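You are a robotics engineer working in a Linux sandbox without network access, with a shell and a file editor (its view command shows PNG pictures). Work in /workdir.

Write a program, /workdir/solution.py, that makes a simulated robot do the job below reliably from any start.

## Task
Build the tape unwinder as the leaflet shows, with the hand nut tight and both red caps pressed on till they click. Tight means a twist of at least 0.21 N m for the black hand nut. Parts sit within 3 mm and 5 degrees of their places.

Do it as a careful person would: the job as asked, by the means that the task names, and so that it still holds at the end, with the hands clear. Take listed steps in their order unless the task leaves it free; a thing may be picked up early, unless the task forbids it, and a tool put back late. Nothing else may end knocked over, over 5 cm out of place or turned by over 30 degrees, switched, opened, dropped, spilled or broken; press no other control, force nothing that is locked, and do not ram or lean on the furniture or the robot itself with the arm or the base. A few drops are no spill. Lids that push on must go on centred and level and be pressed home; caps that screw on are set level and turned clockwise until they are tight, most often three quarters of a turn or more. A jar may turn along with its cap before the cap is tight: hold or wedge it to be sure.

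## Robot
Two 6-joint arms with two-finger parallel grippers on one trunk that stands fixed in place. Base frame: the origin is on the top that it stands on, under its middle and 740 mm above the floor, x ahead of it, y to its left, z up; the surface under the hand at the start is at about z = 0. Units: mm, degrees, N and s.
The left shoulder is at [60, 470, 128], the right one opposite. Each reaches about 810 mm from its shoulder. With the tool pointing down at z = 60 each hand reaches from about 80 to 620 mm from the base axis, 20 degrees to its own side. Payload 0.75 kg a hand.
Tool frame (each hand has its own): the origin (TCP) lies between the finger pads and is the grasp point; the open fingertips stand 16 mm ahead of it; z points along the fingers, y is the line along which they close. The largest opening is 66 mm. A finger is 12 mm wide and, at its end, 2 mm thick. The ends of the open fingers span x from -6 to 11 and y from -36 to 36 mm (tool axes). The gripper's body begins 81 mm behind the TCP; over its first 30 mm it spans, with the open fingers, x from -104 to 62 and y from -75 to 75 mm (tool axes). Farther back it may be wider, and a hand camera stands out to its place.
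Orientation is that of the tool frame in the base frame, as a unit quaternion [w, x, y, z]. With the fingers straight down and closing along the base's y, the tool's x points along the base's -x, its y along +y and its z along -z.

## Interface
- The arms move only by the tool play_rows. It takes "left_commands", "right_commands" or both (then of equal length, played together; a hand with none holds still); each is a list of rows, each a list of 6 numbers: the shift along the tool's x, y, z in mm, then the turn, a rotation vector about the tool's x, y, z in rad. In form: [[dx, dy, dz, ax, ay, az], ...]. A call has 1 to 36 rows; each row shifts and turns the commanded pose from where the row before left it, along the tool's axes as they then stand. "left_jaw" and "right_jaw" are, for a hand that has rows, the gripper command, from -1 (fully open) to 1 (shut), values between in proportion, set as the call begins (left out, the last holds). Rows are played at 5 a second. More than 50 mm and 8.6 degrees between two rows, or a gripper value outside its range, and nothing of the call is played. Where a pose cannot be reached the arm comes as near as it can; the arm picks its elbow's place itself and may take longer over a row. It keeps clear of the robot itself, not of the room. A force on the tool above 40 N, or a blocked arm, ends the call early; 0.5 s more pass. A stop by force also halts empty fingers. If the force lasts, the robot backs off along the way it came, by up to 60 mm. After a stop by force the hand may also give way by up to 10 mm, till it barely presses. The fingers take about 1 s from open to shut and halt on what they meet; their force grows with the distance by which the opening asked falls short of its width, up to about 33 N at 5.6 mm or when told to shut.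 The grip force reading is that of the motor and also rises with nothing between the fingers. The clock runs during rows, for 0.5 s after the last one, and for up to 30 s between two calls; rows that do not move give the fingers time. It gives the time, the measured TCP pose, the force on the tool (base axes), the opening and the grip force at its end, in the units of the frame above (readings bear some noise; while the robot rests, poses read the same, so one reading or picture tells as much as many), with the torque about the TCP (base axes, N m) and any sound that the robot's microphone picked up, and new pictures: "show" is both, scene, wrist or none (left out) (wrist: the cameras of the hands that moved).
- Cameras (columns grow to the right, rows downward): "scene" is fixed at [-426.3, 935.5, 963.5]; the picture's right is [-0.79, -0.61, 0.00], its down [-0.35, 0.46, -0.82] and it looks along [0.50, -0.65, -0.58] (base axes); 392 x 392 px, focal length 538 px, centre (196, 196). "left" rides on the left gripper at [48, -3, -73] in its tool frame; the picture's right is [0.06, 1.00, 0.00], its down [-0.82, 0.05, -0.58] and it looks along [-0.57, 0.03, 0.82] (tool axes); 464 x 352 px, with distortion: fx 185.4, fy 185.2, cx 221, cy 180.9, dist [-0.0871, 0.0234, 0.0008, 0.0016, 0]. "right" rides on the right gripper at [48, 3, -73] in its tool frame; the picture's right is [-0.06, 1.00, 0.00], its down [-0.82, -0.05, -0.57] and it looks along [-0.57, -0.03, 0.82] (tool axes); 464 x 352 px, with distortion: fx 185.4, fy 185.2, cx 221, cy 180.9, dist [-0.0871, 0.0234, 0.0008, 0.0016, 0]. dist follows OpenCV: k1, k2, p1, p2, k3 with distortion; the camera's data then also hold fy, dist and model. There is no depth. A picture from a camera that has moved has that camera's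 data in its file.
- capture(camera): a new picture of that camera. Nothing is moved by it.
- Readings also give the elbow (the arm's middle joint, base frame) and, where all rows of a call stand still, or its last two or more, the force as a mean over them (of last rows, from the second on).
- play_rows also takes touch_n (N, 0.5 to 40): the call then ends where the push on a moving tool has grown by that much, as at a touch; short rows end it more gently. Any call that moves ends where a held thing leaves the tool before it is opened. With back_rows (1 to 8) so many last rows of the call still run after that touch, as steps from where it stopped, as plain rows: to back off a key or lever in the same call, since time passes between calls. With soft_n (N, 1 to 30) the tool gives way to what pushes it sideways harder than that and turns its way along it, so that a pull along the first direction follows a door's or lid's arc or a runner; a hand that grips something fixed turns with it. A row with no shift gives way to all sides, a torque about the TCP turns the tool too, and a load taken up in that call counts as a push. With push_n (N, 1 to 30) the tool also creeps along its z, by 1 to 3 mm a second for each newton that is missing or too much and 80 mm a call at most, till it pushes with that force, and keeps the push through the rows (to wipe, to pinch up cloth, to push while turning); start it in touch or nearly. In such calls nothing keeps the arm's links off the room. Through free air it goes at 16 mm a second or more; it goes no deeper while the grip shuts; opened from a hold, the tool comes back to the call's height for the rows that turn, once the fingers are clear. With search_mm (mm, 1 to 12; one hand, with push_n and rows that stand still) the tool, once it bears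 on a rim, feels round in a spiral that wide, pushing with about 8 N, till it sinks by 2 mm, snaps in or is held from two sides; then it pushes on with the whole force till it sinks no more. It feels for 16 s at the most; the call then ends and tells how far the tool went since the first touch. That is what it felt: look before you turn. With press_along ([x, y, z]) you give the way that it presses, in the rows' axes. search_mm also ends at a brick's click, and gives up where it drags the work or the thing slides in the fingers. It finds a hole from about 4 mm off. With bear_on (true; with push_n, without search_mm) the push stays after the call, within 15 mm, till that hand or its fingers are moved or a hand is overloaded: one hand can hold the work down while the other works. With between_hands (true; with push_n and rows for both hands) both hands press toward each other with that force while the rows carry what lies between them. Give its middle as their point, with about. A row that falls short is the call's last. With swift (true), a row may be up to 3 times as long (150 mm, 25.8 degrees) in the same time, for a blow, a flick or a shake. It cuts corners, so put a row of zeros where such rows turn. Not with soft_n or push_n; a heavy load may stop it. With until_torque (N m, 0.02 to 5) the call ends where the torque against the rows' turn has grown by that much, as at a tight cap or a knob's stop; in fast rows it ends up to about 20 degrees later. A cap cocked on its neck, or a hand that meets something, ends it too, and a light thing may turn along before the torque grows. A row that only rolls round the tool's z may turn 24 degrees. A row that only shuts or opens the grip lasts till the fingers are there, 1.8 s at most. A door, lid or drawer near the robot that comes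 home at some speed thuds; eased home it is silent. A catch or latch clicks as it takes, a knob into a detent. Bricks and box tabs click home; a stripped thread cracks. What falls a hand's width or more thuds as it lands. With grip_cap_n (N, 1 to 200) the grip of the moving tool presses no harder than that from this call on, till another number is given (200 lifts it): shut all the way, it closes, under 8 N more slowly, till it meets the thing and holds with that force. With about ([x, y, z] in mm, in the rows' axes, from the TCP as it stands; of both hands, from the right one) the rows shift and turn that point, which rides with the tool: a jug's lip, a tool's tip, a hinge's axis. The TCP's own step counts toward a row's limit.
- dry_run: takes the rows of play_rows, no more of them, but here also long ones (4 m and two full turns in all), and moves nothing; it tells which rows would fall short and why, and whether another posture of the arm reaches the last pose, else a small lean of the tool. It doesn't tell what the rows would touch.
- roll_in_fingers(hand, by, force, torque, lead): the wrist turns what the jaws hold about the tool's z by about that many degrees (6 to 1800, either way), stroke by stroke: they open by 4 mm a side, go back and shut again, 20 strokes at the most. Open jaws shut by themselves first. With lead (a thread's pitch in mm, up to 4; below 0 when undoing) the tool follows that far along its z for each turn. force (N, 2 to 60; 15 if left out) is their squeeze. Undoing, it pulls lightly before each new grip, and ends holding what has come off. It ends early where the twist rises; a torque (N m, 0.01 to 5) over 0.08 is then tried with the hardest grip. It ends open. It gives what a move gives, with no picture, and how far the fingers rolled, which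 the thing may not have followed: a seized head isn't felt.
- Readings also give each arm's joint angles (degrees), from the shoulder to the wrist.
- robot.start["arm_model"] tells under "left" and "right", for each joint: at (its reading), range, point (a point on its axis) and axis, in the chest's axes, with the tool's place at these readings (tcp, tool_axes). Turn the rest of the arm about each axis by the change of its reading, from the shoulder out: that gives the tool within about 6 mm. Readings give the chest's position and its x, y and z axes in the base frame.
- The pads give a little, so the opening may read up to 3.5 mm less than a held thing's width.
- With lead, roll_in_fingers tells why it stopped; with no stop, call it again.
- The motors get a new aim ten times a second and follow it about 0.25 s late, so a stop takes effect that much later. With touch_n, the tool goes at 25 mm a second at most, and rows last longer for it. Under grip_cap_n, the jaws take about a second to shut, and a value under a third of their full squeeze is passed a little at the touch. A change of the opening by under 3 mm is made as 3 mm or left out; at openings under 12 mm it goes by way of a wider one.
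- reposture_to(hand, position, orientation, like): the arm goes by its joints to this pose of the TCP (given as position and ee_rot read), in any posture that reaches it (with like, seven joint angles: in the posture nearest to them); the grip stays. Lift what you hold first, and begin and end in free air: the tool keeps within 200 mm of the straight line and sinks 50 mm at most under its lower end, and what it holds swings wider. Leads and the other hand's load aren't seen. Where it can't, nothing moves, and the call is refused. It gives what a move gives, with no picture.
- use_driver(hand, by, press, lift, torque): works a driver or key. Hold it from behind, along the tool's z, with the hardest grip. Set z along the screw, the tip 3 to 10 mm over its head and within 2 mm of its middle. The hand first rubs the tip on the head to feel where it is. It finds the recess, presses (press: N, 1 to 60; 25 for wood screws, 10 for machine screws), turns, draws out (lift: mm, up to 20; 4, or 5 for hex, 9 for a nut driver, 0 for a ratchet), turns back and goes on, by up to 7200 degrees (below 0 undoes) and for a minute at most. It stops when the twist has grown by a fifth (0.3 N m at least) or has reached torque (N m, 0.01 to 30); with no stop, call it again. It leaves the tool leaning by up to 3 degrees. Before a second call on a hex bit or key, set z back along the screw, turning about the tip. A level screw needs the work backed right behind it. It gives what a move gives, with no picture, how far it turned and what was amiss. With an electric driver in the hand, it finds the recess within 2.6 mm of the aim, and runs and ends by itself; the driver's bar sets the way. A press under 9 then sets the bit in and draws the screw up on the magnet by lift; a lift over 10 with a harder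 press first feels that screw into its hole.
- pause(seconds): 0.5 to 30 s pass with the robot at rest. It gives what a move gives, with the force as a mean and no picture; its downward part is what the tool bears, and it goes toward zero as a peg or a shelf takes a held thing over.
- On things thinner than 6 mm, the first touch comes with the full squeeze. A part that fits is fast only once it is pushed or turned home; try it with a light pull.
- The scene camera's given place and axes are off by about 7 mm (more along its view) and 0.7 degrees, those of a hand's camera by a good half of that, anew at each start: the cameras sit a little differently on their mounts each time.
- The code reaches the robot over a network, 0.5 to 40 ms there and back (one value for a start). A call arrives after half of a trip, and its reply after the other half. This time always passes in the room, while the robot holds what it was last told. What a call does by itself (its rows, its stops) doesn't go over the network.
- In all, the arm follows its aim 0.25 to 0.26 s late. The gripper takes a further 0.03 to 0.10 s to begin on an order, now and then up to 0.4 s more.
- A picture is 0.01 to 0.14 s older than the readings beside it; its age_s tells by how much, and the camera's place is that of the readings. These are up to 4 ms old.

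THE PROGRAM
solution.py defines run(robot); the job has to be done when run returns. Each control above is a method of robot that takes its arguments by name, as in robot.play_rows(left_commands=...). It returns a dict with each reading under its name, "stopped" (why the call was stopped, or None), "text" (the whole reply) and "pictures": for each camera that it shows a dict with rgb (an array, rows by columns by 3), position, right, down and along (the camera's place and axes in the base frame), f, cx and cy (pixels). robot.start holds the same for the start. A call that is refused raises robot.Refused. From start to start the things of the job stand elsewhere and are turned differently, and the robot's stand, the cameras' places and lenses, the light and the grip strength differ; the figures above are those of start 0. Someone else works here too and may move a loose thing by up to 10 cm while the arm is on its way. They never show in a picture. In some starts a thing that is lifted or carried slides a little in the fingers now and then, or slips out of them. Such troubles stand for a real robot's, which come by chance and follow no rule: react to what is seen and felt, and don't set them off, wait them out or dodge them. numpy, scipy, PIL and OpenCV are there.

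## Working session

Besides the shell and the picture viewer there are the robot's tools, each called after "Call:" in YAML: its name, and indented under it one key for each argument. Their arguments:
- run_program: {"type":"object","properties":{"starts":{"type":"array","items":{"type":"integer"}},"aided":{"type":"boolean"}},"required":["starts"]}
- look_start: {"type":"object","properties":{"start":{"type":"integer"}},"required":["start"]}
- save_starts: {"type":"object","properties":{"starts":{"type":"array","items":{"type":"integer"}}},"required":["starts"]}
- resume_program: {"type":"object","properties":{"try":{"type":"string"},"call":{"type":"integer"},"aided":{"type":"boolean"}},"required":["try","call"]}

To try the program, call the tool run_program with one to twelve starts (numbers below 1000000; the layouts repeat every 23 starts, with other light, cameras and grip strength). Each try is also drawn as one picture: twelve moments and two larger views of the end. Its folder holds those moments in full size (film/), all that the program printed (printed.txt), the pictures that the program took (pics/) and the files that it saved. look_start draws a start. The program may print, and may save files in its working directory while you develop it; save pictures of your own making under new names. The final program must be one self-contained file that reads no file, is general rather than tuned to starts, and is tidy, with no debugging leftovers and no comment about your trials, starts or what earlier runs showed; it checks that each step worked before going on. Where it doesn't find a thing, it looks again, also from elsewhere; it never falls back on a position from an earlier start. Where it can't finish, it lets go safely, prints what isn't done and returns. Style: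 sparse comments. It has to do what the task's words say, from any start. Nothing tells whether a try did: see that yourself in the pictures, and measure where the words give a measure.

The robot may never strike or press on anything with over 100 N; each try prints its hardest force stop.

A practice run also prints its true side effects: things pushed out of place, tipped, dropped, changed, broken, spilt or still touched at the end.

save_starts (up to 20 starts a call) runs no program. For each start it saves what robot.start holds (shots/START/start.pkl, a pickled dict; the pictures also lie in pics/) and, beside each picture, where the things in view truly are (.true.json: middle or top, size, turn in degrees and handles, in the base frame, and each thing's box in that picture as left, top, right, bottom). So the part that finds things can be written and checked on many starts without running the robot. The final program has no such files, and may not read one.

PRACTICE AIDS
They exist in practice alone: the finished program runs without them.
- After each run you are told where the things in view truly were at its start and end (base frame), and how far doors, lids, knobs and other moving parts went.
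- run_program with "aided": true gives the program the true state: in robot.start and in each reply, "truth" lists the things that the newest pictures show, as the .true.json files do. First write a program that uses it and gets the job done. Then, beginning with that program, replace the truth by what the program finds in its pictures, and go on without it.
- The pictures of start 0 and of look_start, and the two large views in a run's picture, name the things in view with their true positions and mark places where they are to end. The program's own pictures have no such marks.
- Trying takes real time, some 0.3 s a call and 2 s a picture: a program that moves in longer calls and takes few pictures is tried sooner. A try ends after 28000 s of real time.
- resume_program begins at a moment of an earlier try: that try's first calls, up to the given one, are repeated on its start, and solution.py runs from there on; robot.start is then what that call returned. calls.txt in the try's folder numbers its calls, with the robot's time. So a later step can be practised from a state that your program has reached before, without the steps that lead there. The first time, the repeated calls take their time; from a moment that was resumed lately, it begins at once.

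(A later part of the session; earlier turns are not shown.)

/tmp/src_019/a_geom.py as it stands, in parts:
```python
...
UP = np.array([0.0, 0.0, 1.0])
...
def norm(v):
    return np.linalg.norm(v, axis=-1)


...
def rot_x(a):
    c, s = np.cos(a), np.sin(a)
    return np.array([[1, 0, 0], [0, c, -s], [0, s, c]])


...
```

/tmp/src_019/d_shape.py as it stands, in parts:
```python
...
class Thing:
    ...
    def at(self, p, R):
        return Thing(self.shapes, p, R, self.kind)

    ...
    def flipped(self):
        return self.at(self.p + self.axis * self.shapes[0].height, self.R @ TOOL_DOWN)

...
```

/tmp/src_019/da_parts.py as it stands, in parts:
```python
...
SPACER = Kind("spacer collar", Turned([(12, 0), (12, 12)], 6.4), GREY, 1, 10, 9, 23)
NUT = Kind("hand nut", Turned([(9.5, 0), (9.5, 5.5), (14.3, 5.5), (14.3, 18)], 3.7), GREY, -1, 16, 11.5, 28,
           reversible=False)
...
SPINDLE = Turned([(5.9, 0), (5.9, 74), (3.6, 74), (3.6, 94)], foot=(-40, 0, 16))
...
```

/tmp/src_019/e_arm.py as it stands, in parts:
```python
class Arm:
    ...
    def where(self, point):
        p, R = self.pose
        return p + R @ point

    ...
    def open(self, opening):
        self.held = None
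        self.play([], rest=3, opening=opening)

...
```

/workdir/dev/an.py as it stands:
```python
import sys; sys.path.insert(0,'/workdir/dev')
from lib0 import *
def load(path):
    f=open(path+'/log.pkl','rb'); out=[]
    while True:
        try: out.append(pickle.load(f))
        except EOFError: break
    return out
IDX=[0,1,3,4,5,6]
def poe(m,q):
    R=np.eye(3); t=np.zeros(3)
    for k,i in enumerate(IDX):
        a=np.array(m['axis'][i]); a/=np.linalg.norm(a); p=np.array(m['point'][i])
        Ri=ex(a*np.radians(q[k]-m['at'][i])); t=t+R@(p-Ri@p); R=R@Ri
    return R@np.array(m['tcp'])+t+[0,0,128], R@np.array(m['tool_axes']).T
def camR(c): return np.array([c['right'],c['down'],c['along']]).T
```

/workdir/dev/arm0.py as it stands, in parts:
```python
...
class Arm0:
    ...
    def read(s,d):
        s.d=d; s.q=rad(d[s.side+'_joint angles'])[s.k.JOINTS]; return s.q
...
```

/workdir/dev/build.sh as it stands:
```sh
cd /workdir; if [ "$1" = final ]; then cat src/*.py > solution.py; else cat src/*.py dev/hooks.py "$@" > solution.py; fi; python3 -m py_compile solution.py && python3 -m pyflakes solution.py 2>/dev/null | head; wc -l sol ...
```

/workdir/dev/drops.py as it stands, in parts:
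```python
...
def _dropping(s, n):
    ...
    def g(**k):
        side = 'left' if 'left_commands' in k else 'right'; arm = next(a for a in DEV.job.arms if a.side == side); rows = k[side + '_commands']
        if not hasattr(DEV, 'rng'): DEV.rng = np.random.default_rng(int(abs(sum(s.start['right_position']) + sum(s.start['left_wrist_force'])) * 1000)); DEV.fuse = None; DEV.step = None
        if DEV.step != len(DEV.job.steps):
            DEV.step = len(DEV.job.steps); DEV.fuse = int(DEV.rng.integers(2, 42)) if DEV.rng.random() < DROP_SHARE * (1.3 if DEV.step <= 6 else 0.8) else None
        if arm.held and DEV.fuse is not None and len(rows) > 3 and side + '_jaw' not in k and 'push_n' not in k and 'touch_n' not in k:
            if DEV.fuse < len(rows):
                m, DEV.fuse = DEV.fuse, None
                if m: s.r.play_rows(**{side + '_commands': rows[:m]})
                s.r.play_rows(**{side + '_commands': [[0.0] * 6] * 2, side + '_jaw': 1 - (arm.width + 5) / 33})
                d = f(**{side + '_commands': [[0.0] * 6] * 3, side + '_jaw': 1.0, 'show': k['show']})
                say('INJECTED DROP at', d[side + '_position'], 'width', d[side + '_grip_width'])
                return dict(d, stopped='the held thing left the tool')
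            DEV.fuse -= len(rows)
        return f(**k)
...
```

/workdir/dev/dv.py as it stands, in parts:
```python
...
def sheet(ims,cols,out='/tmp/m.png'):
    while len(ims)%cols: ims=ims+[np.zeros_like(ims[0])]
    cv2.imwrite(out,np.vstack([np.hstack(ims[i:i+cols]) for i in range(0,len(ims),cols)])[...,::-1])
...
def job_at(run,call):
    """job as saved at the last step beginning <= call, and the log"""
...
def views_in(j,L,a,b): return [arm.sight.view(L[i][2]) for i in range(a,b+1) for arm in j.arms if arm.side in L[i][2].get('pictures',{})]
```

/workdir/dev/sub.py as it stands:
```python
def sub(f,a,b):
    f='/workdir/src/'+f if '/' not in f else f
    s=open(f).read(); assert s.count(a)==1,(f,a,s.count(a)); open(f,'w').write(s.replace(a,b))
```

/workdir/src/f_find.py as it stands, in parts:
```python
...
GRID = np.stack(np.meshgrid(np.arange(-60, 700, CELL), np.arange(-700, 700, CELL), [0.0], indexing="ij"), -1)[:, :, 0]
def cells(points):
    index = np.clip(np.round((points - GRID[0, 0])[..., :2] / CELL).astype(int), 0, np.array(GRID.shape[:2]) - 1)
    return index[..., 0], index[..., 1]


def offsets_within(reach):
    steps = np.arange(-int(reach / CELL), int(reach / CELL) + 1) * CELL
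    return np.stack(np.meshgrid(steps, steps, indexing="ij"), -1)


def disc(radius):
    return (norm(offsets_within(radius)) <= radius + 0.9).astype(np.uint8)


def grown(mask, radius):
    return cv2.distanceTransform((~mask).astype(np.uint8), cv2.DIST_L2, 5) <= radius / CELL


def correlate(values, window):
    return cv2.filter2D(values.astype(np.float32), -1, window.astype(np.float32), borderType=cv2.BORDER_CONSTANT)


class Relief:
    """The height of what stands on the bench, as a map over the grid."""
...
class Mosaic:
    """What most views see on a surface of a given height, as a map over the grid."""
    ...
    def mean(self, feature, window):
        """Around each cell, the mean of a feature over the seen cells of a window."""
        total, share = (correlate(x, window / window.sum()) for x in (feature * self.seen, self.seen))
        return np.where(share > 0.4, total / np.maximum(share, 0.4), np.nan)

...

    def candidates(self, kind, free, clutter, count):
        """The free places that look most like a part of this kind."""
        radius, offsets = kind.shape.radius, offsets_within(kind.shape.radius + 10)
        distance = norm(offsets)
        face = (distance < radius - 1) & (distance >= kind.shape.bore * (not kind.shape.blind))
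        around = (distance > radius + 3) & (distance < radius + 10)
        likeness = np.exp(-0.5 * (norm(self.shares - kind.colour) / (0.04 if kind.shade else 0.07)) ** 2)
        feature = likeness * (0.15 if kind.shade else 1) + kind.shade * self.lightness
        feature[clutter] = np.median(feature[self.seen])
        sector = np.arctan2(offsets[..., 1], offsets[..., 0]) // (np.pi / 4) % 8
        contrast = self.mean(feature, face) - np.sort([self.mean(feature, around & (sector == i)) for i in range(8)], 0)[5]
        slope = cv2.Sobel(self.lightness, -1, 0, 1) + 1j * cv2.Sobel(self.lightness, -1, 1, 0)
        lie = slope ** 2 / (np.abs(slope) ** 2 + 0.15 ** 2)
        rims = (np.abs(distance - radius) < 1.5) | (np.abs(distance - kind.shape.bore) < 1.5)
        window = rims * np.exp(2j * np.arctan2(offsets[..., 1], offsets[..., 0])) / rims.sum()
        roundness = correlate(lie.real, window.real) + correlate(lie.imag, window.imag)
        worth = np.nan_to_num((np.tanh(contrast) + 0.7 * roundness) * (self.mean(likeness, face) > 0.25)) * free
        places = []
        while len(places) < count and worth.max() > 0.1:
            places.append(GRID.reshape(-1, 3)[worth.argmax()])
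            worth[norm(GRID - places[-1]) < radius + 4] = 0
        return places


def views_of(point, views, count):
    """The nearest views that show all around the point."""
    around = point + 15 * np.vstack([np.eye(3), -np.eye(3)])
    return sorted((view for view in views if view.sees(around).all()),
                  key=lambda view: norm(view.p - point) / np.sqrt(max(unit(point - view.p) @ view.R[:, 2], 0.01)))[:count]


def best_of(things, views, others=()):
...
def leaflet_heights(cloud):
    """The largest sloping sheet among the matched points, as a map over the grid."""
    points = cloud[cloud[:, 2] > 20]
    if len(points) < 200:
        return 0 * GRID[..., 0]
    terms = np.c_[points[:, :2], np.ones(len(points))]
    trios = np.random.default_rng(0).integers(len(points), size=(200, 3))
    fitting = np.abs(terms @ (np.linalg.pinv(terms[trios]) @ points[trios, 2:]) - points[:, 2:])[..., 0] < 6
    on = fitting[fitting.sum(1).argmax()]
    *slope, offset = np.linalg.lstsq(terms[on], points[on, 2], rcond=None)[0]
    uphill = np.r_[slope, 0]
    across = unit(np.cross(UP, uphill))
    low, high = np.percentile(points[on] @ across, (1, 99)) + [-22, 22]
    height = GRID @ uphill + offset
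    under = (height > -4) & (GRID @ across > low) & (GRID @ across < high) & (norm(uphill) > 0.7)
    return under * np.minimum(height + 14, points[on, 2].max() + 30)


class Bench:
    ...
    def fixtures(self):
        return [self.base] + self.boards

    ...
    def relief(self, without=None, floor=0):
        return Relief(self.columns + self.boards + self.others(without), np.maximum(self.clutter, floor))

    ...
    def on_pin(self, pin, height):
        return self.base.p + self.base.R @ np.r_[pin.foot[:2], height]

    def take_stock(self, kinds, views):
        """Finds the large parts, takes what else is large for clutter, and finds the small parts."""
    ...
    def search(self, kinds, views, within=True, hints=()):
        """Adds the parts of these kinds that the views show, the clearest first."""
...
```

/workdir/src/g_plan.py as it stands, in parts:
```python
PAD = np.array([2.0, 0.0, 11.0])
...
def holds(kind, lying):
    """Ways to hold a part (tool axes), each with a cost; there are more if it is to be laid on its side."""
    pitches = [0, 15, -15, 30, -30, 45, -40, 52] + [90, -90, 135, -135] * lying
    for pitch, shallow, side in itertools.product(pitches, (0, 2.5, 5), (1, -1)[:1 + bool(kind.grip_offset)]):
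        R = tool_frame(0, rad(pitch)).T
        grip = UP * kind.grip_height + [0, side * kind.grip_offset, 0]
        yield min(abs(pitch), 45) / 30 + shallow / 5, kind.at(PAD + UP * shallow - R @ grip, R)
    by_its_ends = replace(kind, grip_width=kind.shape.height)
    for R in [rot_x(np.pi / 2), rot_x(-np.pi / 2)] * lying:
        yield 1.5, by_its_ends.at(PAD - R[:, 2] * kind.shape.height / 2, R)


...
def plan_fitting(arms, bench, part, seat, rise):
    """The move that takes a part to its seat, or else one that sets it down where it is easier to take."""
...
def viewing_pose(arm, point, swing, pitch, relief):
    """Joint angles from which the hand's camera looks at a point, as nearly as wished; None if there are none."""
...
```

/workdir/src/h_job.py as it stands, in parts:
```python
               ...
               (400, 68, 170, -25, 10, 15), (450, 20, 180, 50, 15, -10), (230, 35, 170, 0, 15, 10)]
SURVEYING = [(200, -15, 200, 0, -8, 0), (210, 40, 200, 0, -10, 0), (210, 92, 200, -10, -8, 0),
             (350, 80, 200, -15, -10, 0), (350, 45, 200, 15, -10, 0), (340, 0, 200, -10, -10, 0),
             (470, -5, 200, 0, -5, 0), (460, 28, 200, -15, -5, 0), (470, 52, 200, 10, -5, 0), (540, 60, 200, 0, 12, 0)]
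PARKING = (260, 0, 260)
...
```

View /tmp/m.png

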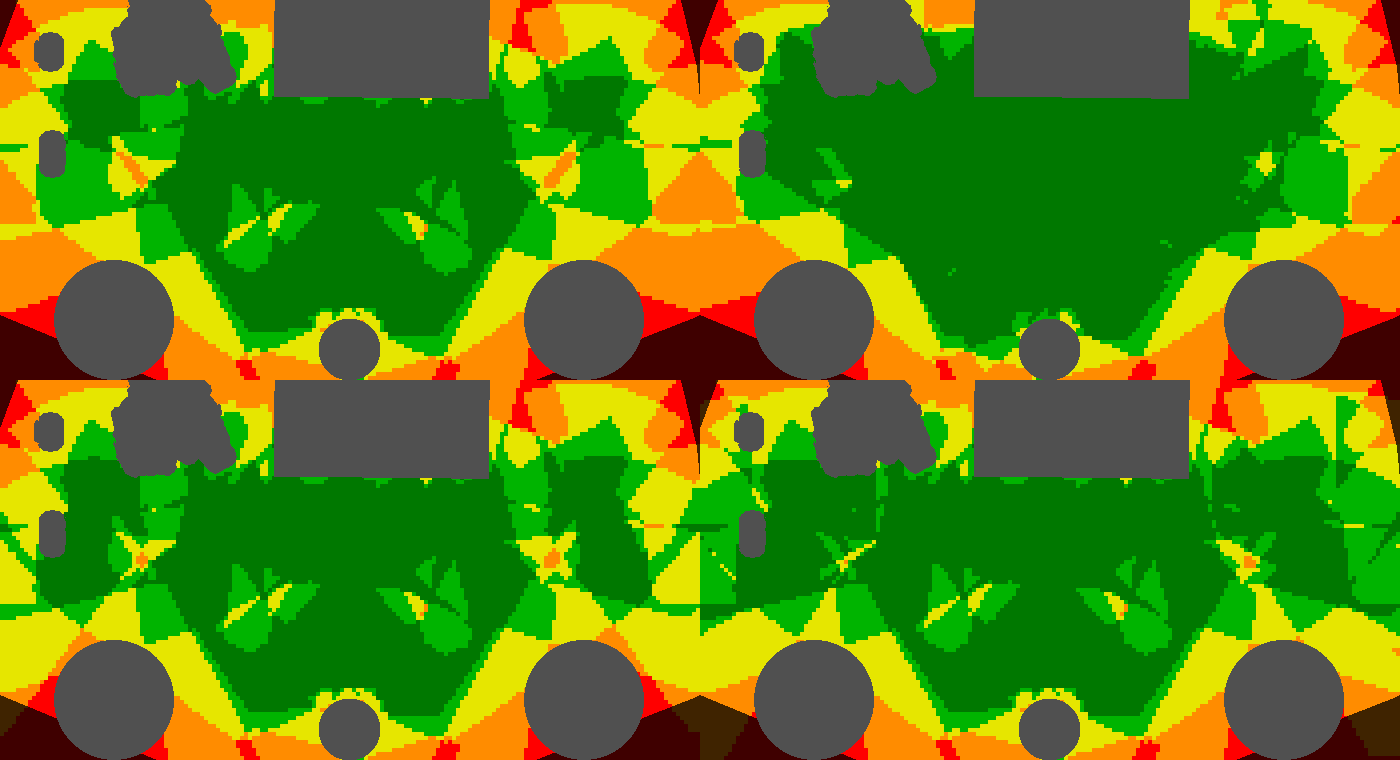

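```bash
cd /workdir; cat > /tmp/a.py <<'E'
import json,glob,collections
d=collections.defaultdict(list)
for f in glob.glob('shots/*/pics/*true.json')+glob.glob('shots/*/*true.json'):
    J=json.load(open(f)); J=J if isinstance(J,list) else J.get('things',J.get('truth'))
    for t in J: d[t['name']].append((t.get('centre') or t.get('top'),t.get('size')))
import numpy as np
for k,v in d.items():
    c=np.array([x[0] for x in v]); print(k,len(v),c.min(0),c.max(0),v[0][1])
E
python3 /tmp/a.py
```

```text
unwinder base 75 [203. -93.  55.] [321.  92.  55.] [220.0, 120.0, 110.0]
cork brake ring 75 [ 50. -14.   6.] [453. 569.  14.] [46.0, 46.0, 12.0]
blue flange 75 [141. 141.  14.] [401. 400.  22.] [116.0, 116.0, 27.0]
film roll 75 [180. 169.  20.] [424. 544.  23.] [110.0, 110.0, 30.0]
black flange 75 [ 280. -540.   13.] [ 544. -253.   21.] [116.0, 116.0, 25.0]
spacer collar 75 [  46. -139.    6.] [458. 554.  14.] [24.0, 24.0, 12.0]
guide roller 150 [ 115. -321.   13.] [460. 127.  24.] [26.0, 26.0, 32.0]
black hand nut 75 [ 121. -307.    9.] [456.  29.  17.] [29.0, 29.0, 18.0]
post cap 141 [ 177. -587.    8.] [ 571. -142.   16.] [18.0, 18.0, 16.0]
leaflet 51 [ 550. -100.  133.] [614. 115. 133.] [420.0, 193.0, 265.0]
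roller kit board 75 [ 277. -419.    4.] [ 351. -220.    4.] [280.0, 260.0, 8.0]
flange kit board 75 [296. 233.   4.] [354. 422.   4.] [280.0, 260.0, 8.0]
anti-static t-shirt 39 [552. 372.  44.] [602. 523.  44.] None
```

```bash
cd /workdir; cat > /tmp/e.py <<'E'
exec(open('dev/sub.py').read())
sub('h_job.py','''SURVEYING = [(200, -15, 200, 0, -8, 0), (210, 40, 200, 0, -10, 0), (210, 92, 200, -10, -8, 0),
             (350, 80, 200, -15, -10, 0), (350, 45, 200, 15, -10, 0), (340, 0, 200, -10, -10, 0),
             (470, -5, 200, 0, -5, 0), (460, 28, 200, -15, -5, 0), (470, 52, 200, 10, -5, 0), (540, 60, 200, 0, 12, 0)]''',
'''SURVEYING = [(350, -22, 200, 0, -10, 0), (215, -40, 200, -10, -8, 0), (200, -3, 200, 0, -8, 0),
             (210, 42, 200, 0, -10, 0), (210, 92, 200, -10, -8, 0), (350, 80, 200, -15, -10, 0),
             (350, 45, 200, 15, -10, 0), (340, 8, 200, -10, -10, 0), (470, -5, 200, 0, -5, 0),
             (460, 28, 200, -15, -5, 0), (470, 52, 200, 10, -5, 0), (540, 60, 200, 0, 12, 0)]''')
E
python3 /tmp/e.py; cat > /tmp/a.py <<'E'
exec(open('dev/dv.py').read())
j,L=job_at('019_start111',233); b=j.bench
for a,n in ((212,233),(280,300),(310,330)):
    V=views_in(j,L,a,n); b.take_stock([s.kind for s in j.steps],V)
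    sp=[p for p in b.loose if p.kind is SPACER]; print(len(V),[(p.middle,p.axis) for p in sp])
part=SPACER.at([492,218,12.5],rot_x(-np.pi/2)); b.loose=[p for p in b.loose if p.kind is not SPACER]+[part]
t=time.time(); m=plan_fitting(j.arms,b,part,SPACER.at(b.on_pin(SPINDLE,82),np.eye(3)),38); print(time.time()-t,m.cost,m.arm.side,m.hold.axis,m.hold.kind.grip_width,m.pose,m.goal.middle,m.goal.axis)
print([viewing_pose(j.arms[0],part.middle,s,p,Relief([part],b.relief().height)) is not None for s,p in [(-65, 0), (0, 15), (65, 0)]])
for r,c in (('019_start100',293),('019_start100',290),('019_start104',228),('019_start104',225)):
    j,L=job_at(r,c); b=j.bench; V=views_in(j,L,c-3,c)[-3:]; b.loose=[p for p in b.loose if p.kind is not NUT]
    P=np.array([101,-184,0.] if '100' in r else [415,223,0.])
    f=b.search([NUT],V,norm((GRID-P)[...,:2])<150,[P]); print([round(s,2) for s,p in f],[(p.middle,p.axis) for p in b.loose if p.kind is NUT])
    part=[p for p in b.loose if p.kind is NUT][0]
    t=time.time(); m=plan_fitting(j.arms,b,part,NUT.at(b.on_pin(SPINDLE,101.5),np.eye(3)),18.5); print(time.time()-t,m.cost,m.arm.side,m.hold.axis,m.goal.middle,m.goal.axis)
part=NUT.at(b.on_pin(SPINDLE,94),np.eye(3)).flipped(); b.loose=[p for p in b.loose if p.kind is not NUT]
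m=plan_fitting(j.arms,b,part,NUT.at(b.on_pin(SPINDLE,101.5),np.eye(3)),18.5); print(m.cost,m.arm.side,m.hold.axis,m.hold.p,m.goal.middle,m.goal.axis)
E
python3 /tmp/a.py 0 | cut -c1-400
```

```text
20 [(array([ 525.5 , -177.93,   18.41]), array([-0.69, -0.6 ,  0.4 ]))]
20 [(array([ 47.47, 338.05,   9.  ]), array([0.  , 0.38, 0.92]))]
20 [(array([ 42.84, 336.89,   9.22]), array([0.01, 0.38, 0.93]))]Traceback (most recent call last):
  File "/tmp/a.py", line 7, in <module>
    t=time.time(); m=plan_fitting(j.arms,b,part,SPACER.at(b.on_pin(SPINDLE,82),np.eye(3)),38); print(time.time()-t,m.cost,m.arm.side,m.hold.axis,m.hold.kind.grip_width,m.pose,m.goal.middle,m.goal.axis)
                     ~~~~~~~~~~~~^^^^^^^^^^^^^^^^^^^^^^^^^^^^^^^^^^^^^^^^^^^^^^^^^^^^^^^^^^^^
  File "/workdir/src/g_plan.py", line 126, in plan_fitting
    raise Trouble(f"there is no way to take the {kind.name}")
Trouble: there is no way to take the spacer collar
```

```bash
cd /workdir; cat > /tmp/a.py <<'E'
exec(open('dev/dv.py').read())
j,L=job_at('019_start111',233); b=j.bench
print(b.clutter[cells(np.array([[x,222,0] for x in range(484,530,2)]))])
V=views_in(j,L,212,233); b.take_stock([s.kind for s in j.steps],V)
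print(b.clutter[cells(np.array([[x,222,0] for x in range(484,530,2)]))])
M=Mosaic(V,10.); cl=b.clutter>0
free=b.top&~cl&~grown(Relief([p for p in b.loose if p.kind is not SPACER]+b.columns).height>0,6)
print([p[:2] for p in M.candidates(SPACER,free,cl,14)])
i,k=cells(np.array([493,224,0.])); im=M.colour.astype(np.uint8).copy(); a=cv2.resize(im[i-25:i+25,k-25:k+25][::-1,::-1],(400,400),interpolation=0)
im[cl]=im[cl]//2+np.uint8([100,0,100]); sheet([a,cv2.resize(im[i-25:i+25,k-25:k+25][::-1,::-1],(400,400),interpolation=0)],2)
E
python3 /tmp/a.py 0 | cut -c1-600
```

```text
[-0.   -0.   -0.   -0.    0.    0.    0.   11.78 15.25 18.72 22.19 25.66 29.13 32.6  36.07 39.54 43.   46.47 49.94 53.41 56.88 60.35 63.82]
[-0.   -0.   -0.   -0.    0.    0.    0.   11.78 15.25 18.72 22.19 25.66 29.13 32.6  36.07 39.54 43.   46.47 49.94 53.41 56.88 60.35 63.82]
[array([328., 106.]), array([232., 146.]), array([ 174., -148.]), array([302., 126.]), array([292.,  72.]), array([352.,  -8.]), array([338.,  40.]), array([250.,  22.]), array([ 522., -170.]), array([310., 158.]), array([260., -46.]), array([330., 158.]), array([ 348., -446.]), array([ 98., 350.])]
```

View /tmp/m.png

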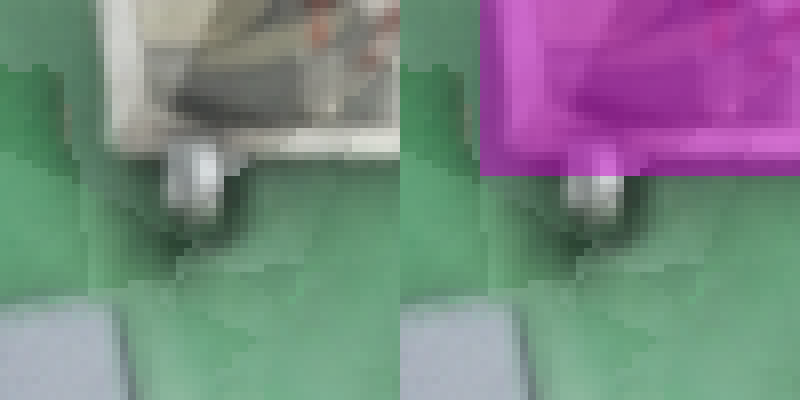

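```bash
cd /workdir; cat > /tmp/e.py <<'E'
exec(open('dev/sub.py').read())
sub('g_plan.py','''    for R in [rot_x(np.pi / 2), rot_x(-np.pi / 2)] * lying:
        yield 1.5, by_its_ends.at(PAD - R[:, 2] * kind.shape.height / 2, R)
''','''    for R, shallow in itertools.product([rot_x(np.pi / 2), rot_x(-np.pi / 2)] * lying, (0, 2.5, 5)):
        yield 1.5 + shallow / 5, by_its_ends.at(PAD + UP * shallow - R[:, 2] * kind.shape.height / 2, R)
''')
sub('f_find.py','''        contrast = self.mean(feature, face) - np.sort([self.mean(feature, around & (sector == i)) for i in range(8)], 0)[5]
''','''        surround = np.sort([self.mean(feature, around & (sector == i)) for i in range(8)], 0)[5]
''')
sub('f_find.py','''        worth = np.nan_to_num((np.tanh(contrast) + 0.7 * roundness) * (self.mean(likeness, face) > 0.25)) * free
''','''        worth = np.zeros(free.shape)
        for patch, bonus in [(face, 0.7 * roundness), (distance < 6, 0)][:1 + (radius < 30)]:  # standing, lying
            contrast = np.tanh(self.mean(feature, patch) - surround)
            worth = np.fmax(worth, (contrast + bonus) * (self.mean(likeness, patch) > 0.25) * free)
''')
E
python3 /tmp/e.py; cat > /tmp/a.py <<'E'
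exec(open('dev/dv.py').read())
j,L=job_at('019_start111',233); b=j.bench
for a,n in ((212,233),(280,300),(310,330)):
    V=views_in(j,L,a,n); b.take_stock([s.kind for s in j.steps],V)
    sp=[p for p in b.loose if p.kind is SPACER]; print(len(V),[(p.middle,p.axis) for p in sp])
    ground = cv2.morphologyEx(Relief(b.fixtures()).height, cv2.MORPH_OPEN, disc(16))
    M=Mosaic(V,ground+10.); cl=b.clutter>0
    free=b.top&~cl&~grown(Relief(b.columns).height>0,6)
    print([p[:2].astype(int).tolist() for p in M.candidates(SPACER,free,cl,14)])
part=SPACER.at([492,218,12.5],rot_x(-np.pi/2)); b.loose=[p for p in b.loose if p.kind is not SPACER]+[part]
t=time.time(); m=plan_fitting(j.arms,b,part,SPACER.at(b.on_pin(SPINDLE,82),np.eye(3)),38); print(time.time()-t,m.cost,m.arm.side,m.hold.axis,m.hold.kind.grip_width,m.pose,m.goal.middle,m.goal.axis)
print([viewing_pose(j.arms[0],part.middle,s,p,Relief([part],b.relief().height)) is not None for s,p in [(-65, 0), (0, 15), (65, 0)]])
for r,c in (('019_start100',293),('019_start100',290),('019_start104',228),('019_start104',225)):
    j,L=job_at(r,c); b=j.bench; V=views_in(j,L,c-3,c)[-3:]; b.loose=[p for p in b.loose if p.kind is not NUT]
    P=np.array([101,-184,0.] if '100' in r else [415,223,0.])
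    f=b.search([NUT],V,norm((GRID-P)[...,:2])<150,[P]); print([round(s,2) for s,p in f],[(p.middle,p.axis) for p in b.loose if p.kind is NUT])
    part=[p for p in b.loose if p.kind is NUT][0]
    t=time.time(); m=plan_fitting(j.arms,b,part,NUT.at(b.on_pin(SPINDLE,101.5),np.eye(3)),18.5); print(time.time()-t,m.cost,m.arm.side,m.hold.axis,m.goal.middle,m.goal.axis)
part=NUT.at(b.on_pin(SPINDLE,94),np.eye(3)).flipped(); b.loose=[p for p in b.loose if p.kind is not NUT]
m=plan_fitting(j.arms,b,part,NUT.at(b.on_pin(SPINDLE,101.5),np.eye(3)),18.5); print(m.cost,m.arm.side,m.hold.axis,m.hold.p,m.goal.middle,m.goal.axis)
E
python3 /tmp/a.py 0 | cut -c1-400
```

```text
20 [(array([ 528.65, -181.23,   19.18]), array([-0.67, -0.62,  0.41]))]
[[260, -46], [174, -148], [560, -174], [282, -154], [544, -174], [528, -174], [576, -174], [592, -174], [232, 148], [270, 48], [300, -162], [248, 18], [610, -174], [664, -172]]
20 [(array([ 47.47, 338.05,   9.  ]), array([0.  , 0.38, 0.92]))]
[[560, -174], [582, -174], [246, 26], [50, 336], [606, -174], [544, -174], [526, -174], [294, -170], [622, -174], [328, 160], [232, 148], [640, 658], [346, -34], [186, -286]]
20 [(array([274.26, 131.74,  70.41]), array([-0.01,  0.42,  0.91]))]
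[[290, -170], [248, 22], [264, -46], [542, -174], [262, 142], [290, 92], [320, 164], [48, 340], [526, -174], [558, -176], [498, -296], [304, -158], [348, -32], [254, 64]]
5.474806785583496 11.164513974509651 left [ 0. -1.  0.] 12 (array([485.73, 224.  ,  27.36]), array([[-0.87, -0.  ,  0.5 ],
       [ 0.  ,  1.  ,  0.  ],
       [-0.5 ,  0.  , -0.87]])) [412. 614.  12.] [-0.14 -0.99  0.  ]
[True, True, True]
[np.float64(0.61)] [(array([ 101.34, -184.13,    8.97]), array([-0.,  0., -1.]))]
3.659236192703247 13.515146102754166 right [0.71 0.   0.71] [ 418.  -594.    14.3] [-0.19  0.98  0.  ]
[np.float64(0.43), np.float64(0.43), np.float64(0.29), np.float64(0.35), np.float64(0.43), np.float64(0.21), np.float64(0.43), np.float64(0.26)] [(array([ 101.42, -183.86,    8.47]), array([ 0.,  0., -1.]))]
3.585317611694336 13.59570048785572 right [0.71 0.   0.71] [ 418.  -594.    14.3] [-0.19  0.98  0.  ]
[np.float64(0.56), np.float64(0.56), np.float64(0.55), np.float64(0.35), np.float64(0.38), np.float64(0.21), np.float64(0.43), np.float64(0.16), np.float64(0.21), np.float64(0.24)] [(array([414.99, 222.86,   9.06]), array([-0.,  0., -1.]))]
2.8737986087799072 15.188890212858619 left [0.71 0.   0.71] [422.  354.   22.3] [ 0.21 -0.98  0.  ]
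[np.float64(0.65)] [(array([416.02, 223.42,   9.  ]), array([-0., -0., -1.]))]
2.8030872344970703 15.148581035282795 left [0.71 0.   0.71] [422.  354.   22.3] [ 0.21 -0.98  0.  ]
12.559264784333482 left [-0.71  0.    0.71] [10.13  0.    2.87] [422.  354.   22.3] [-0.21  0.98  0.  ]
```

```bash
cd /workdir; python3 - <<'E'
s=open('src/f_find.py').read()
a=s.index("    def candidates("); b=s.index("def views_of(")
s=s[:a]+'''    def candidates(self, kind, free, clutter, count):
        """The free places that look most like a part of this kind, standing or lying."""
        radius, offsets = kind.shape.radius, offsets_within(kind.shape.radius + 10)
        distance, direction = norm(offsets), np.arctan2(offsets[..., 1], offsets[..., 0])
        around = [(distance > radius + 3) & (distance < radius + 10) & (direction // (np.pi / 4) % 8 == i) for i in range(8)]
        likeness = np.exp(-0.5 * (norm(self.shares - kind.colour) / (0.04 if kind.shade else 0.07)) ** 2)
        feature = likeness * (0.15 if kind.shade else 1) + kind.shade * self.lightness
        slope = cv2.Sobel(self.lightness, -1, 0, 1) + 1j * cv2.Sobel(self.lightness, -1, 1, 0)
        lie = slope ** 2 / (np.abs(slope) ** 2 + 0.15 ** 2)
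        rims = (np.abs(distance - radius) < 1.5) | (np.abs(distance - kind.shape.bore) < 1.5)
        window = rims * np.exp(2j * direction) / rims.sum()
        roundness = correlate(lie.real, window.real) + correlate(lie.imag, window.imag)

        def worth(patch, rank, bonus):
            contrast = self.mean(feature, patch) - np.sort([self.mean(feature, sector) for sector in around], 0)[rank]
            return np.nan_to_num((np.tanh(contrast) + bonus) * (self.mean(likeness, patch) > 0.25)) * free

        face = (distance < radius - 1) & (distance >= kind.shape.bore * (not kind.shape.blind))
        standing = worth(face, 5, 0.7 * roundness)
        feature[clutter] = np.median(feature[self.seen])
        lying = worth(distance < 6, 7, 0) * (radius < 30)
        places = []
        for chances in [standing] * count + [lying] * 3:
            if chances.max() > 0.1:
                places.append(GRID.reshape(-1, 3)[chances.argmax()])
                near = norm(GRID - places[-1]) < radius + 4
                standing[near] = lying[near] = 0
        return places


'''+s[b:]
open('src/f_find.py','w').write(s)
E
sed -i '/^part=SPACER/,$d' /tmp/a.py; sed -i 's/free,cl,14/free,cl,7/' /tmp/a.py; python3 /tmp/a.py 0 | cut -c1-400
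```

```text
20 [(array([ 525.87, -178.85,   17.75]), array([-0.68, -0.61,  0.41]))]
[[260, -46], [174, -148], [524, -170], [232, 148], [548, -170], [278, 52], [302, -162], [566, -172], [208, -370], [596, -172]]
20 [(array([ 47.47, 338.05,   9.  ]), array([0.  , 0.38, 0.92]))]
[[248, 24], [50, 336], [294, -170], [328, 160], [232, 148], [346, -34], [494, -348], [614, -174], [562, -174], [640, 658]]
20 [(array([275.75, 131.96,  70.32]), array([0.  , 0.41, 0.91]))]
[[290, -170], [248, 22], [264, -46], [48, 340], [524, -170], [498, -296], [348, -32], [264, 142], [304, -158], [320, 162]]
```

```bash
cd /workdir; cat > /tmp/e.py <<'E'
exec(open('dev/sub.py').read())
sub('f_find.py','''    low, high = np.percentile(points[on] @ across, (1, 99)) + [-22, 22]
''','''    low, high = np.percentile(points[on] @ across, (1, 99))
    low, high = np.clip(LEAFLET_WIDTH - (high - low), 15, 50) * np.array([-1, 1]) + [low, high]
''')
sub('da_parts.py','''TRUNK = ''','''LEAFLET_WIDTH = 420
TRUNK = ''')
E
python3 /tmp/e.py; cat > /tmp/a.py <<'E'
exec(open('dev/dv.py').read())
j,L=job_at('019_start111',233); b=j.bench; ims=[]
for a,n in ((212,233),(280,300),(310,330)):
    V=views_in(j,L,a,n); b.take_stock([s.kind for s in j.steps],V)
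    sp=[p for p in b.loose if p.kind is SPACER]; print(len(V),[(p.middle,p.axis) for p in sp])
    ground = cv2.morphologyEx(Relief(b.fixtures()).height, cv2.MORPH_OPEN, disc(16))
    M=Mosaic(V,ground+10.); cl=b.clutter>0
    free=b.top&~cl&~grown(Relief(b.columns).height>0,6)
    print([p[:2].astype(int).tolist() for p in M.candidates(SPACER,free,cl,7)])
    i,k=cells(np.array([493,224,0.])); im=M.colour.astype(np.uint8).copy(); im[cl]=im[cl]//2+np.uint8([100,0,100]); ims.append(cv2.resize(im[i-25:i+25,k-25:k+25][::-1,::-1],(400,400),interpolation=0))
    print(M.lightness[i-4:i+3,k-4:k+5], np.median(M.lightness[M.seen]), M.shares[i,k])
sheet(ims,3)
E
python3 /tmp/a.py 0 | cut -c1-400
```

```text
20 [(array([193.92, 379.16,  13.51]), array([-0.99, -0.17,  0.01]))]
[[260, -46], [174, -148], [232, 148], [278, 52], [302, -162], [98, 350], [348, -448], [208, -370], [204, 310], [194, 390]]
[[4.28 4.35 4.42 4.41 4.47 4.45 4.26 4.36 4.46]
 [4.19 4.37 4.64 4.62 4.65 4.54 4.34 4.34 4.43]
 [4.16 4.52 4.86 4.86 4.79 4.65 4.53 4.53 4.48]
 [4.13 4.65 5.09 4.98 4.97 4.83 4.84 4.86 4.62]
 [4.09 4.71 5.07 5.13 5.08 4.94 4.99 5.02 4.71]
 [4.1  4.99 5.22 5.24 5.14 4.96 4.99 5.07 4.74]
 [4.07 5.09 5.34 5.35 5.2  4.97 4.99 5.05 4.62]] 4.946393 [0.33 0.34]
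20 [(array([ 205.29, -355.4 ,   13.54]), array([0.95, 0.31, 0.1 ]))]
[[248, 24], [50, 336], [294, -170], [328, 160], [232, 148], [346, -34], [494, -348], [640, 658], [206, -364], [204, 302]]
[[4.3  4.28 4.27 4.3  4.32 4.33 4.33 4.56 4.74]
 [4.34 4.39 4.46 4.46 4.49 4.47 4.48 4.53 4.68]
 [4.45 4.59 4.56 4.62 4.6  4.65 4.64 4.64 4.69]
 [4.52 4.72 4.82 4.67 4.72 4.85 4.79 4.81 4.84]
 [4.65 4.9  5.11 4.78 4.92 5.12 5.07 4.98 4.99]
 [4.68 5.09 5.17 4.89 5.06 5.09 5.15 5.09 5.11]
 [4.65 5.16 5.17 4.93 5.21 5.28 5.25 5.21 5.01]] 4.946393 [0.32 0.35]
20 [(array([275.75, 131.96,  70.32]), array([0.  , 0.41, 0.91]))]
[[290, -170], [248, 22], [264, -46], [48, 340], [498, -296], [348, -32], [254, 64], [264, 142], [304, -158], [320, 162]]
[[4.17 4.29 4.24 4.25 4.3  4.33 4.27 4.34 4.33]
 [4.4  4.38 4.36 4.43 4.55 4.53 4.4  4.46 4.47]
 [4.5  4.55 4.65 4.72 4.72 4.67 4.52 4.67 4.73]
 [4.64 4.79 4.76 4.85 4.89 4.9  4.91 4.94 4.88]
 [4.83 5.   5.03 5.06 5.06 5.05 5.03 5.04 4.95]
 [5.03 5.2  5.17 5.07 5.17 5.19 5.01 4.83 5.04]
 [5.05 5.24 5.13 5.14 5.34 5.34 4.99 4.41 5.04]] 4.9511213 [0.33 0.34]
```

View /tmp/m.png

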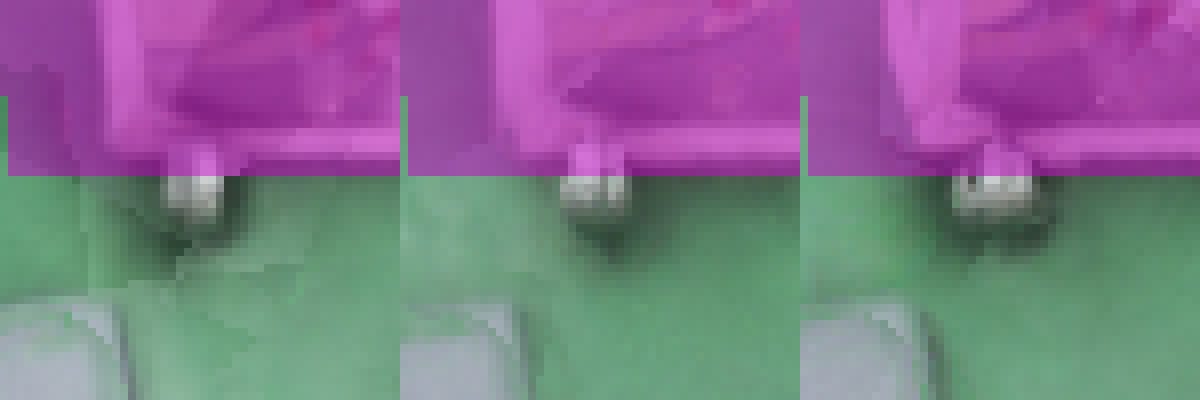

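```bash
cd /workdir; cat > /tmp/e.py <<'E'
exec(open('dev/sub.py').read())
sub('f_find.py','''        feature = likeness * (0.15 if kind.shade else 1) + kind.shade * self.lightness
''','''        shade = kind.shade * self.lightness
''')
sub('f_find.py','def worth(patch, rank, bonus):','def worth(feature, patch, rank, bonus):')
sub('f_find.py','''        standing = worth(face, 5, 0.7 * roundness)
        feature[clutter] = np.median(feature[self.seen])
        lying = worth(distance < 6, 7, 0) * (radius < 30)
''','''        standing = worth(likeness * (0.15 if kind.shade else 1) + shade, face, 5, 0.7 * roundness)
        lying = worth(np.where(clutter, np.median(shade[self.seen]), likeness + shade), distance < 6, 7, 0) * (radius < 30)
''')
E
python3 /tmp/e.py; sed -i '/lightness\[i/d' /tmp/a.py; python3 /tmp/a.py 0 | cut -c1-400; cat dev/t_find.py
```

```text
20 [(array([491.98, 224.04,  12.54]), array([-0.03,  1.  ,  0.07]))]
[[260, -46], [174, -148], [232, 148], [278, 52], [302, -162], [98, 350], [348, -448], [492, 224], [208, -368], [206, 310]]
20 [(array([ 47.47, 338.05,   9.  ]), array([0.  , 0.38, 0.92]))]
[[248, 24], [50, 336], [294, -170], [328, 160], [232, 148], [346, -34], [494, -348], [492, 222], [476, 360], [642, 660]]
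20 [(array([275.75, 131.96,  70.32]), array([0.  , 0.41, 0.91]))]
[[290, -170], [248, 22], [264, -46], [48, 340], [498, -296], [348, -32], [254, 64], [492, 222], [320, 164], [264, 142]]
exec(open('/workdir/dev/dv.py').read())
NAMES={CORK:'cork brake ring',BLUE:'blue flange',ROLL:'film roll',BLACK:'black flange',SPACER:'spacer collar',NUT:'black hand nut',ROLLER:'guide roller',CAP:'post cap'}
ALL=[CORK,BLUE,ROLL,BLACK,SPACER,NUT,ROLLER,ROLLER,CAP,CAP]
_s=Bench.search
FOUND=[]
def search(self,*a,**k):
    f=_s(self,*a,**k); FOUND.extend(f); return f
Bench.search=search
for run in mine():
    S,V,C,truth=survey(run); t0=time.time(); FOUND.clear()
    B=Bench(C); t1=time.time(); B.take_stock(ALL,V)
    b=tget(truth,'unwinder base')[0]
    print(run[-10:],'base',(B.base.p-b['centre'])[:2],round((np.degrees(heading(B.base.R[:,0]))-b['yaw']+180)%360-180,1),round(B.base.score(views_of(B.base.p,V,12)),2),'boards',np.array([(min(norm((x.p-t['centre'])[:2]) for t in truth if 'board' in t['name']),x.score(views_of(x.p,V,12))) for x in B.boards]).ravel(),'t',round(t1-t0),round(time.time()-t1))
    out=[]
    for kind in NAMES:
        o=''
        for sc,part in FOUND:
            if part.kind is not kind: continue
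            t=min(tget(truth,NAMES[kind]),key=lambda t:norm(part.middle-t['centre'])); d=norm(part.middle-t['centre'])
            if part in B.loose: o+=f" {sc:.2f}"+(f'(e{d:.0f}!)' if d>12 else '')+(f"[{angle_between(part.axis,UP):.0f}/{t['tilt']}]" if abs(angle_between(part.axis,UP)-min(t['tilt'],180-t['tilt']))>4 or t['tilt']>5 else '')
        fs=[sc for sc,part in FOUND if part.kind is kind and part not in B.loose and not any(p.kind is kind and norm(p.middle-part.middle)<14 for p in B.loose)]
        n=sum(p.kind is kind for p in B.loose)
        out.append(f"{kind.name.split()[0] if kind.name[:3] not in ('red','han','gui') else kind.name.split()[1]}{o}{' MISSING' if n<ALL.count(kind) else ''} f{max(fs+[0]):.2f}")
    print('   ',' | '.join(out))
    pickle.dump((B.top,B.clutter,B.cloud,(B.base.p,B.base.R),[(x.p,x.R) for x in B.boards],[(x.kind.name,x.p,x.R) for x in B.loose]),open(run+'/bench.pkl','wb'))
```

```bash
cd /workdir; timeout 575 bash dev/par.sh dev/t_find.py > /tmp/tf.txt 2>&1; cut -c1-260 /tmp/tf.txt | grep -v ' base ' | head -60; cat dev/par.sh
```

```text
export OMP_NUM_THREADS=1 OPENBLAS_NUM_THREADS=1
python3 $1 0 6 > /tmp/a.txt 2>&1 &
python3 $1 6 12 > /tmp/b.txt 2>&1; wait; cat /tmp/a.txt /tmp/b.txt
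```

```bash
cd /workdir; pgrep -fa t_find; cat /tmp/a.txt /tmp/b.txt | cut -c1-260 | grep -v ' base '; cat /tmp/a.txt /tmp/b.txt | grep -c ' base '
```

```text
0
```

```bash
cd /workdir; sed -i 's/python3 \$1/python3 -u $1/g' dev/par.sh; (nohup bash dev/par.sh dev/t_find.py > /tmp/tf.txt 2>&1 &); sed -i 's/DROP_SHARE \* (1.3 if DEV.step <= 6 else 0.8)/(1 if DEV.step == 5 else DROP_SHARE * (1.2 if DEV.step <= 6 else 0.5))/' dev/drops.py; bash dev/build.sh dev/drops.py; sleep 570; cat /tmp/a.txt /tmp/b.txt | grep -c ' base '
```

```text
1762 solution.py
23
```

```bash
sleep 200; pgrep -fa t_find; cat /tmp/a.txt /tmp/b.txt | cut -c1-260 | grep -v ' base '; grep -ho ' t [0-9]* [0-9]*' /tmp/a.txt | tr '\n' ' '
```

```text
    cork 0.92 f0.00 | blue 0.85 f0.00 | film 0.77[8/8] f0.00 | black 0.74 f0.00 | spacer 0.68 f0.00 | nut 0.79 f0.00 | roller 0.70 0.42[88/90] f0.35 | cap 0.58 0.75 f0.00
    cork 0.84 f0.00 | blue 0.87[8/8] f0.00 | film 0.71[7/7] f0.00 | black 0.73[12/11] f0.00 | spacer 0.70 f0.00 | nut 0.77 f0.00 | roller 0.62 0.46[88/90] f0.36 | cap 0.71 0.47[76/90] f0.00
    cork 0.92 f0.00 | blue 0.87 f0.00 | film 0.75[6/6] f0.00 | black 0.64 f0.00 | spacer 0.75 f0.00 | nut 0.52[50/49] f0.38 | roller 0.69 0.72 f0.00 | cap 0.75 0.67 f0.00
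    cork 0.83 f0.00 | blue 0.82 f0.00 | film 0.78 f0.00 | black 0.76 f0.00 | spacer 0.73 f0.00 | nut 0.81 f0.00 | roller 0.48[89/90] 0.68 f0.36 | cap 0.70 0.79 f0.00
    cork 0.88 f0.00 | blue 0.91 f0.00 | film 0.77 f0.00 | black 0.70 f0.00 | spacer 0.63[23/26] f0.00 | nut 0.73 f0.00 | roller 0.72 0.68 f0.00 | cap 0.69 0.67 f0.00
    cork 0.89[11/12] f0.00 | blue 0.83 f0.00 | film 0.73 f0.00 | black 0.60 f0.00 | spacer 0.73 f0.00 | nut 0.67 f0.00 | roller 0.67 0.67 f0.00 | cap 0.67 0.67 f0.00
    cork 0.88 f0.00 | blue 0.83 f0.00 | film 0.68[6/7] f0.00 | black 0.50[9/13] f0.30 | spacer 0.53 f0.39 | nut 0.76 f0.00 | roller 0.64 0.68 f0.00 | cap 0.63 0.67 f0.00
    cork 0.90 f0.00 | blue 0.80 f0.00 | film 0.72 f0.00 | black 0.60 f0.00 | spacer 0.60 f0.00 | nut 0.73 f0.00 | roller 0.62 0.65 f0.00 | cap 0.70 0.52[65/90] f0.00
    cork 0.84 f0.00 | blue 0.75 f0.00 | film 0.74 f0.00 | black 0.60 f0.00 | spacer 0.68 f0.00 | nut 0.73 f0.00 | roller 0.67 0.63 f0.00 | cap 0.57 0.64 f0.00
    cork 0.97 f0.00 | blue 0.81 f0.00 | film 0.73 f0.00 | black 0.66 f0.00 | spacer 0.73 f0.00 | nut 0.71 f0.00 | roller 0.69 0.41[87/90] f0.32 | cap 0.72 0.63 f0.00
    cork 0.92 f0.00 | blue 0.78 f0.00 | film 0.70 f0.00 | black 0.73 f0.00 | spacer 0.68 f0.00 | nut 0.77 f0.00 | roller 0.67 0.66 f0.00 | cap 0.68 0.72 f0.00
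    cork 0.87 f0.00 | blue 0.92 f0.00 | film 0.81 f0.00 | black 0.75 f0.00 | spacer 0.74 f0.00 | nut 0.80 f0.00 | roller 0.71 0.50[89/90] f0.33 | cap 0.70 0.74 f0.00
    cork 0.83 f0.00 | blue 0.87 f0.00 | film 0.73 f0.00 | black 0.69 f0.00 | spacer 0.54[23/26] f0.56 | nut 0.70 f0.00 | roller 0.73 0.71 f0.00 | cap 0.72 0.70 f0.00
    cork 0.92 f0.00 | blue 0.79 f0.00 | film 0.72[8/8] f0.00 | black 0.76 f0.00 | spacer 0.62 f0.00 | nut 0.77 f0.00 | roller 0.68 0.42[89/90] f0.35 | cap 0.61 0.72 f0.00
    cork 0.91 f0.00 | blue 0.87[8/8] f0.00 | film 0.73[7/7] f0.00 | black 0.74[11/11] f0.00 | spacer 0.73 f0.00 | nut 0.77 f0.00 | roller 0.65 0.44[89/90] f0.35 | cap 0.52[99/90] 0.69 f0.00
    cork 0.90 f0.00 | blue 0.91 f0.00 | film 0.75[6/6] f0.00 | black 0.67 f0.00 | spacer 0.73 f0.00 | nut 0.52[49/49] f0.39 | roller 0.70 0.69 f0.00 | cap 0.72 0.64 f0.00
    cork 0.88 f0.00 | blue 0.85 f0.00 | film 0.78(e12!)[5/6] f0.00 | black 0.68 f0.00 | spacer 0.48(e505!)[55/31] f0.46 | nut 0.81 f0.00 | roller 0.73 0.72 f0.00 | cap 0.71 0.58 f0.00
    cork 0.92 f0.00 | blue 0.81 f0.00 | film 0.72 f0.00 | black 0.70 f0.00 | spacer 0.65 f0.00 | nut 0.77 f0.00 | roller 0.70 0.70 f0.00 | cap 0.73 0.51[69/90] f0.00
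    cork 0.79 f0.00 | blue 0.81 f0.00 | film 0.73 f0.00 | black 0.69 f0.00 | spacer 0.69 f0.00 | nut 0.76 f0.00 | roller 0.59 0.43(e786!)[19/90] f0.42 | cap 0.63 0.67 f0.00
    cork 0.84 f0.00 | blue 0.83 f0.00 | film 0.80 f0.00 | black 0.66 f0.00 | spacer 0.74 f0.00 | nut 0.77 f0.00 | roller 0.73 0.76 f0.00 | cap 0.68 0.69 f0.00
    cork 0.88 f0.00 | blue 0.86[8/8] f0.00 | film 0.73[7/7] f0.00 | black 0.70[11/11] f0.00 | spacer 0.74 f0.00 | nut 0.74 f0.00 | roller 0.66 0.46[90/90] f0.35 | cap 0.46[92/90] 0.66 f0.00
    cork 0.93[12/12] f0.00 | blue 0.85 f0.00 | film 0.74 f0.00 | black 0.60 f0.35 | spacer 0.69 f0.00 | nut 0.70 f0.00 | roller 0.65 0.65 f0.00 | cap 0.70 0.66 f0.00
    cork 0.86 f0.00 | blue 0.85 f0.00 | film 0.77 f0.00 | black 0.58[8/8] f0.38 | spacer 0.73 f0.00 | nut 0.77 f0.00 | roller 0.61 0.41[90/90] f0.35 | cap 0.59 0.68 f0.00
    cork 0.95 f0.00 | blue 0.84 f0.00 | film 0.75[6/7] f0.00 | black 0.51[9/13] f0.31 | spacer 0.62 f0.00 | nut 0.78 f0.00 | roller 0.70 0.68 f0.00 | cap 0.66 0.72 f0.00
    cork 0.87 f0.00 | blue 0.85 f0.00 | film 0.78 f0.00 | black 0.76 f0.00 | spacer 0.71 f0.00 | nut 0.77 f0.00 | roller 0.73 0.55[90/90] f0.35 | cap 0.75 0.69 f0.00
    cork 0.74 f0.00 | blue 0.82 f0.00 | film 0.74 f0.00 | black 0.67 f0.00 | spacer 0.73 f0.37 | nut 0.68 f0.00 | roller 0.67 0.44[89/90] f0.36 | cap 0.77 0.68 f0.00
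    cork 0.97 f0.00 | blue 0.78 f0.00 | film 0.75 f0.00 | black 0.70 f0.00 | spacer 0.71 f0.00 | nut 0.70 f0.00 | roller 0.69 0.46[87/90] f0.31 | cap 0.63 0.72 f0.00
 t 7 41  t 7 51  t 7 95  t 7 38  t 7 18  t 7 22  t 7 49  t 7 20  t 7 23  t 7 40  t 7 16  t 7 39  t 7 30  t 7 40 
```

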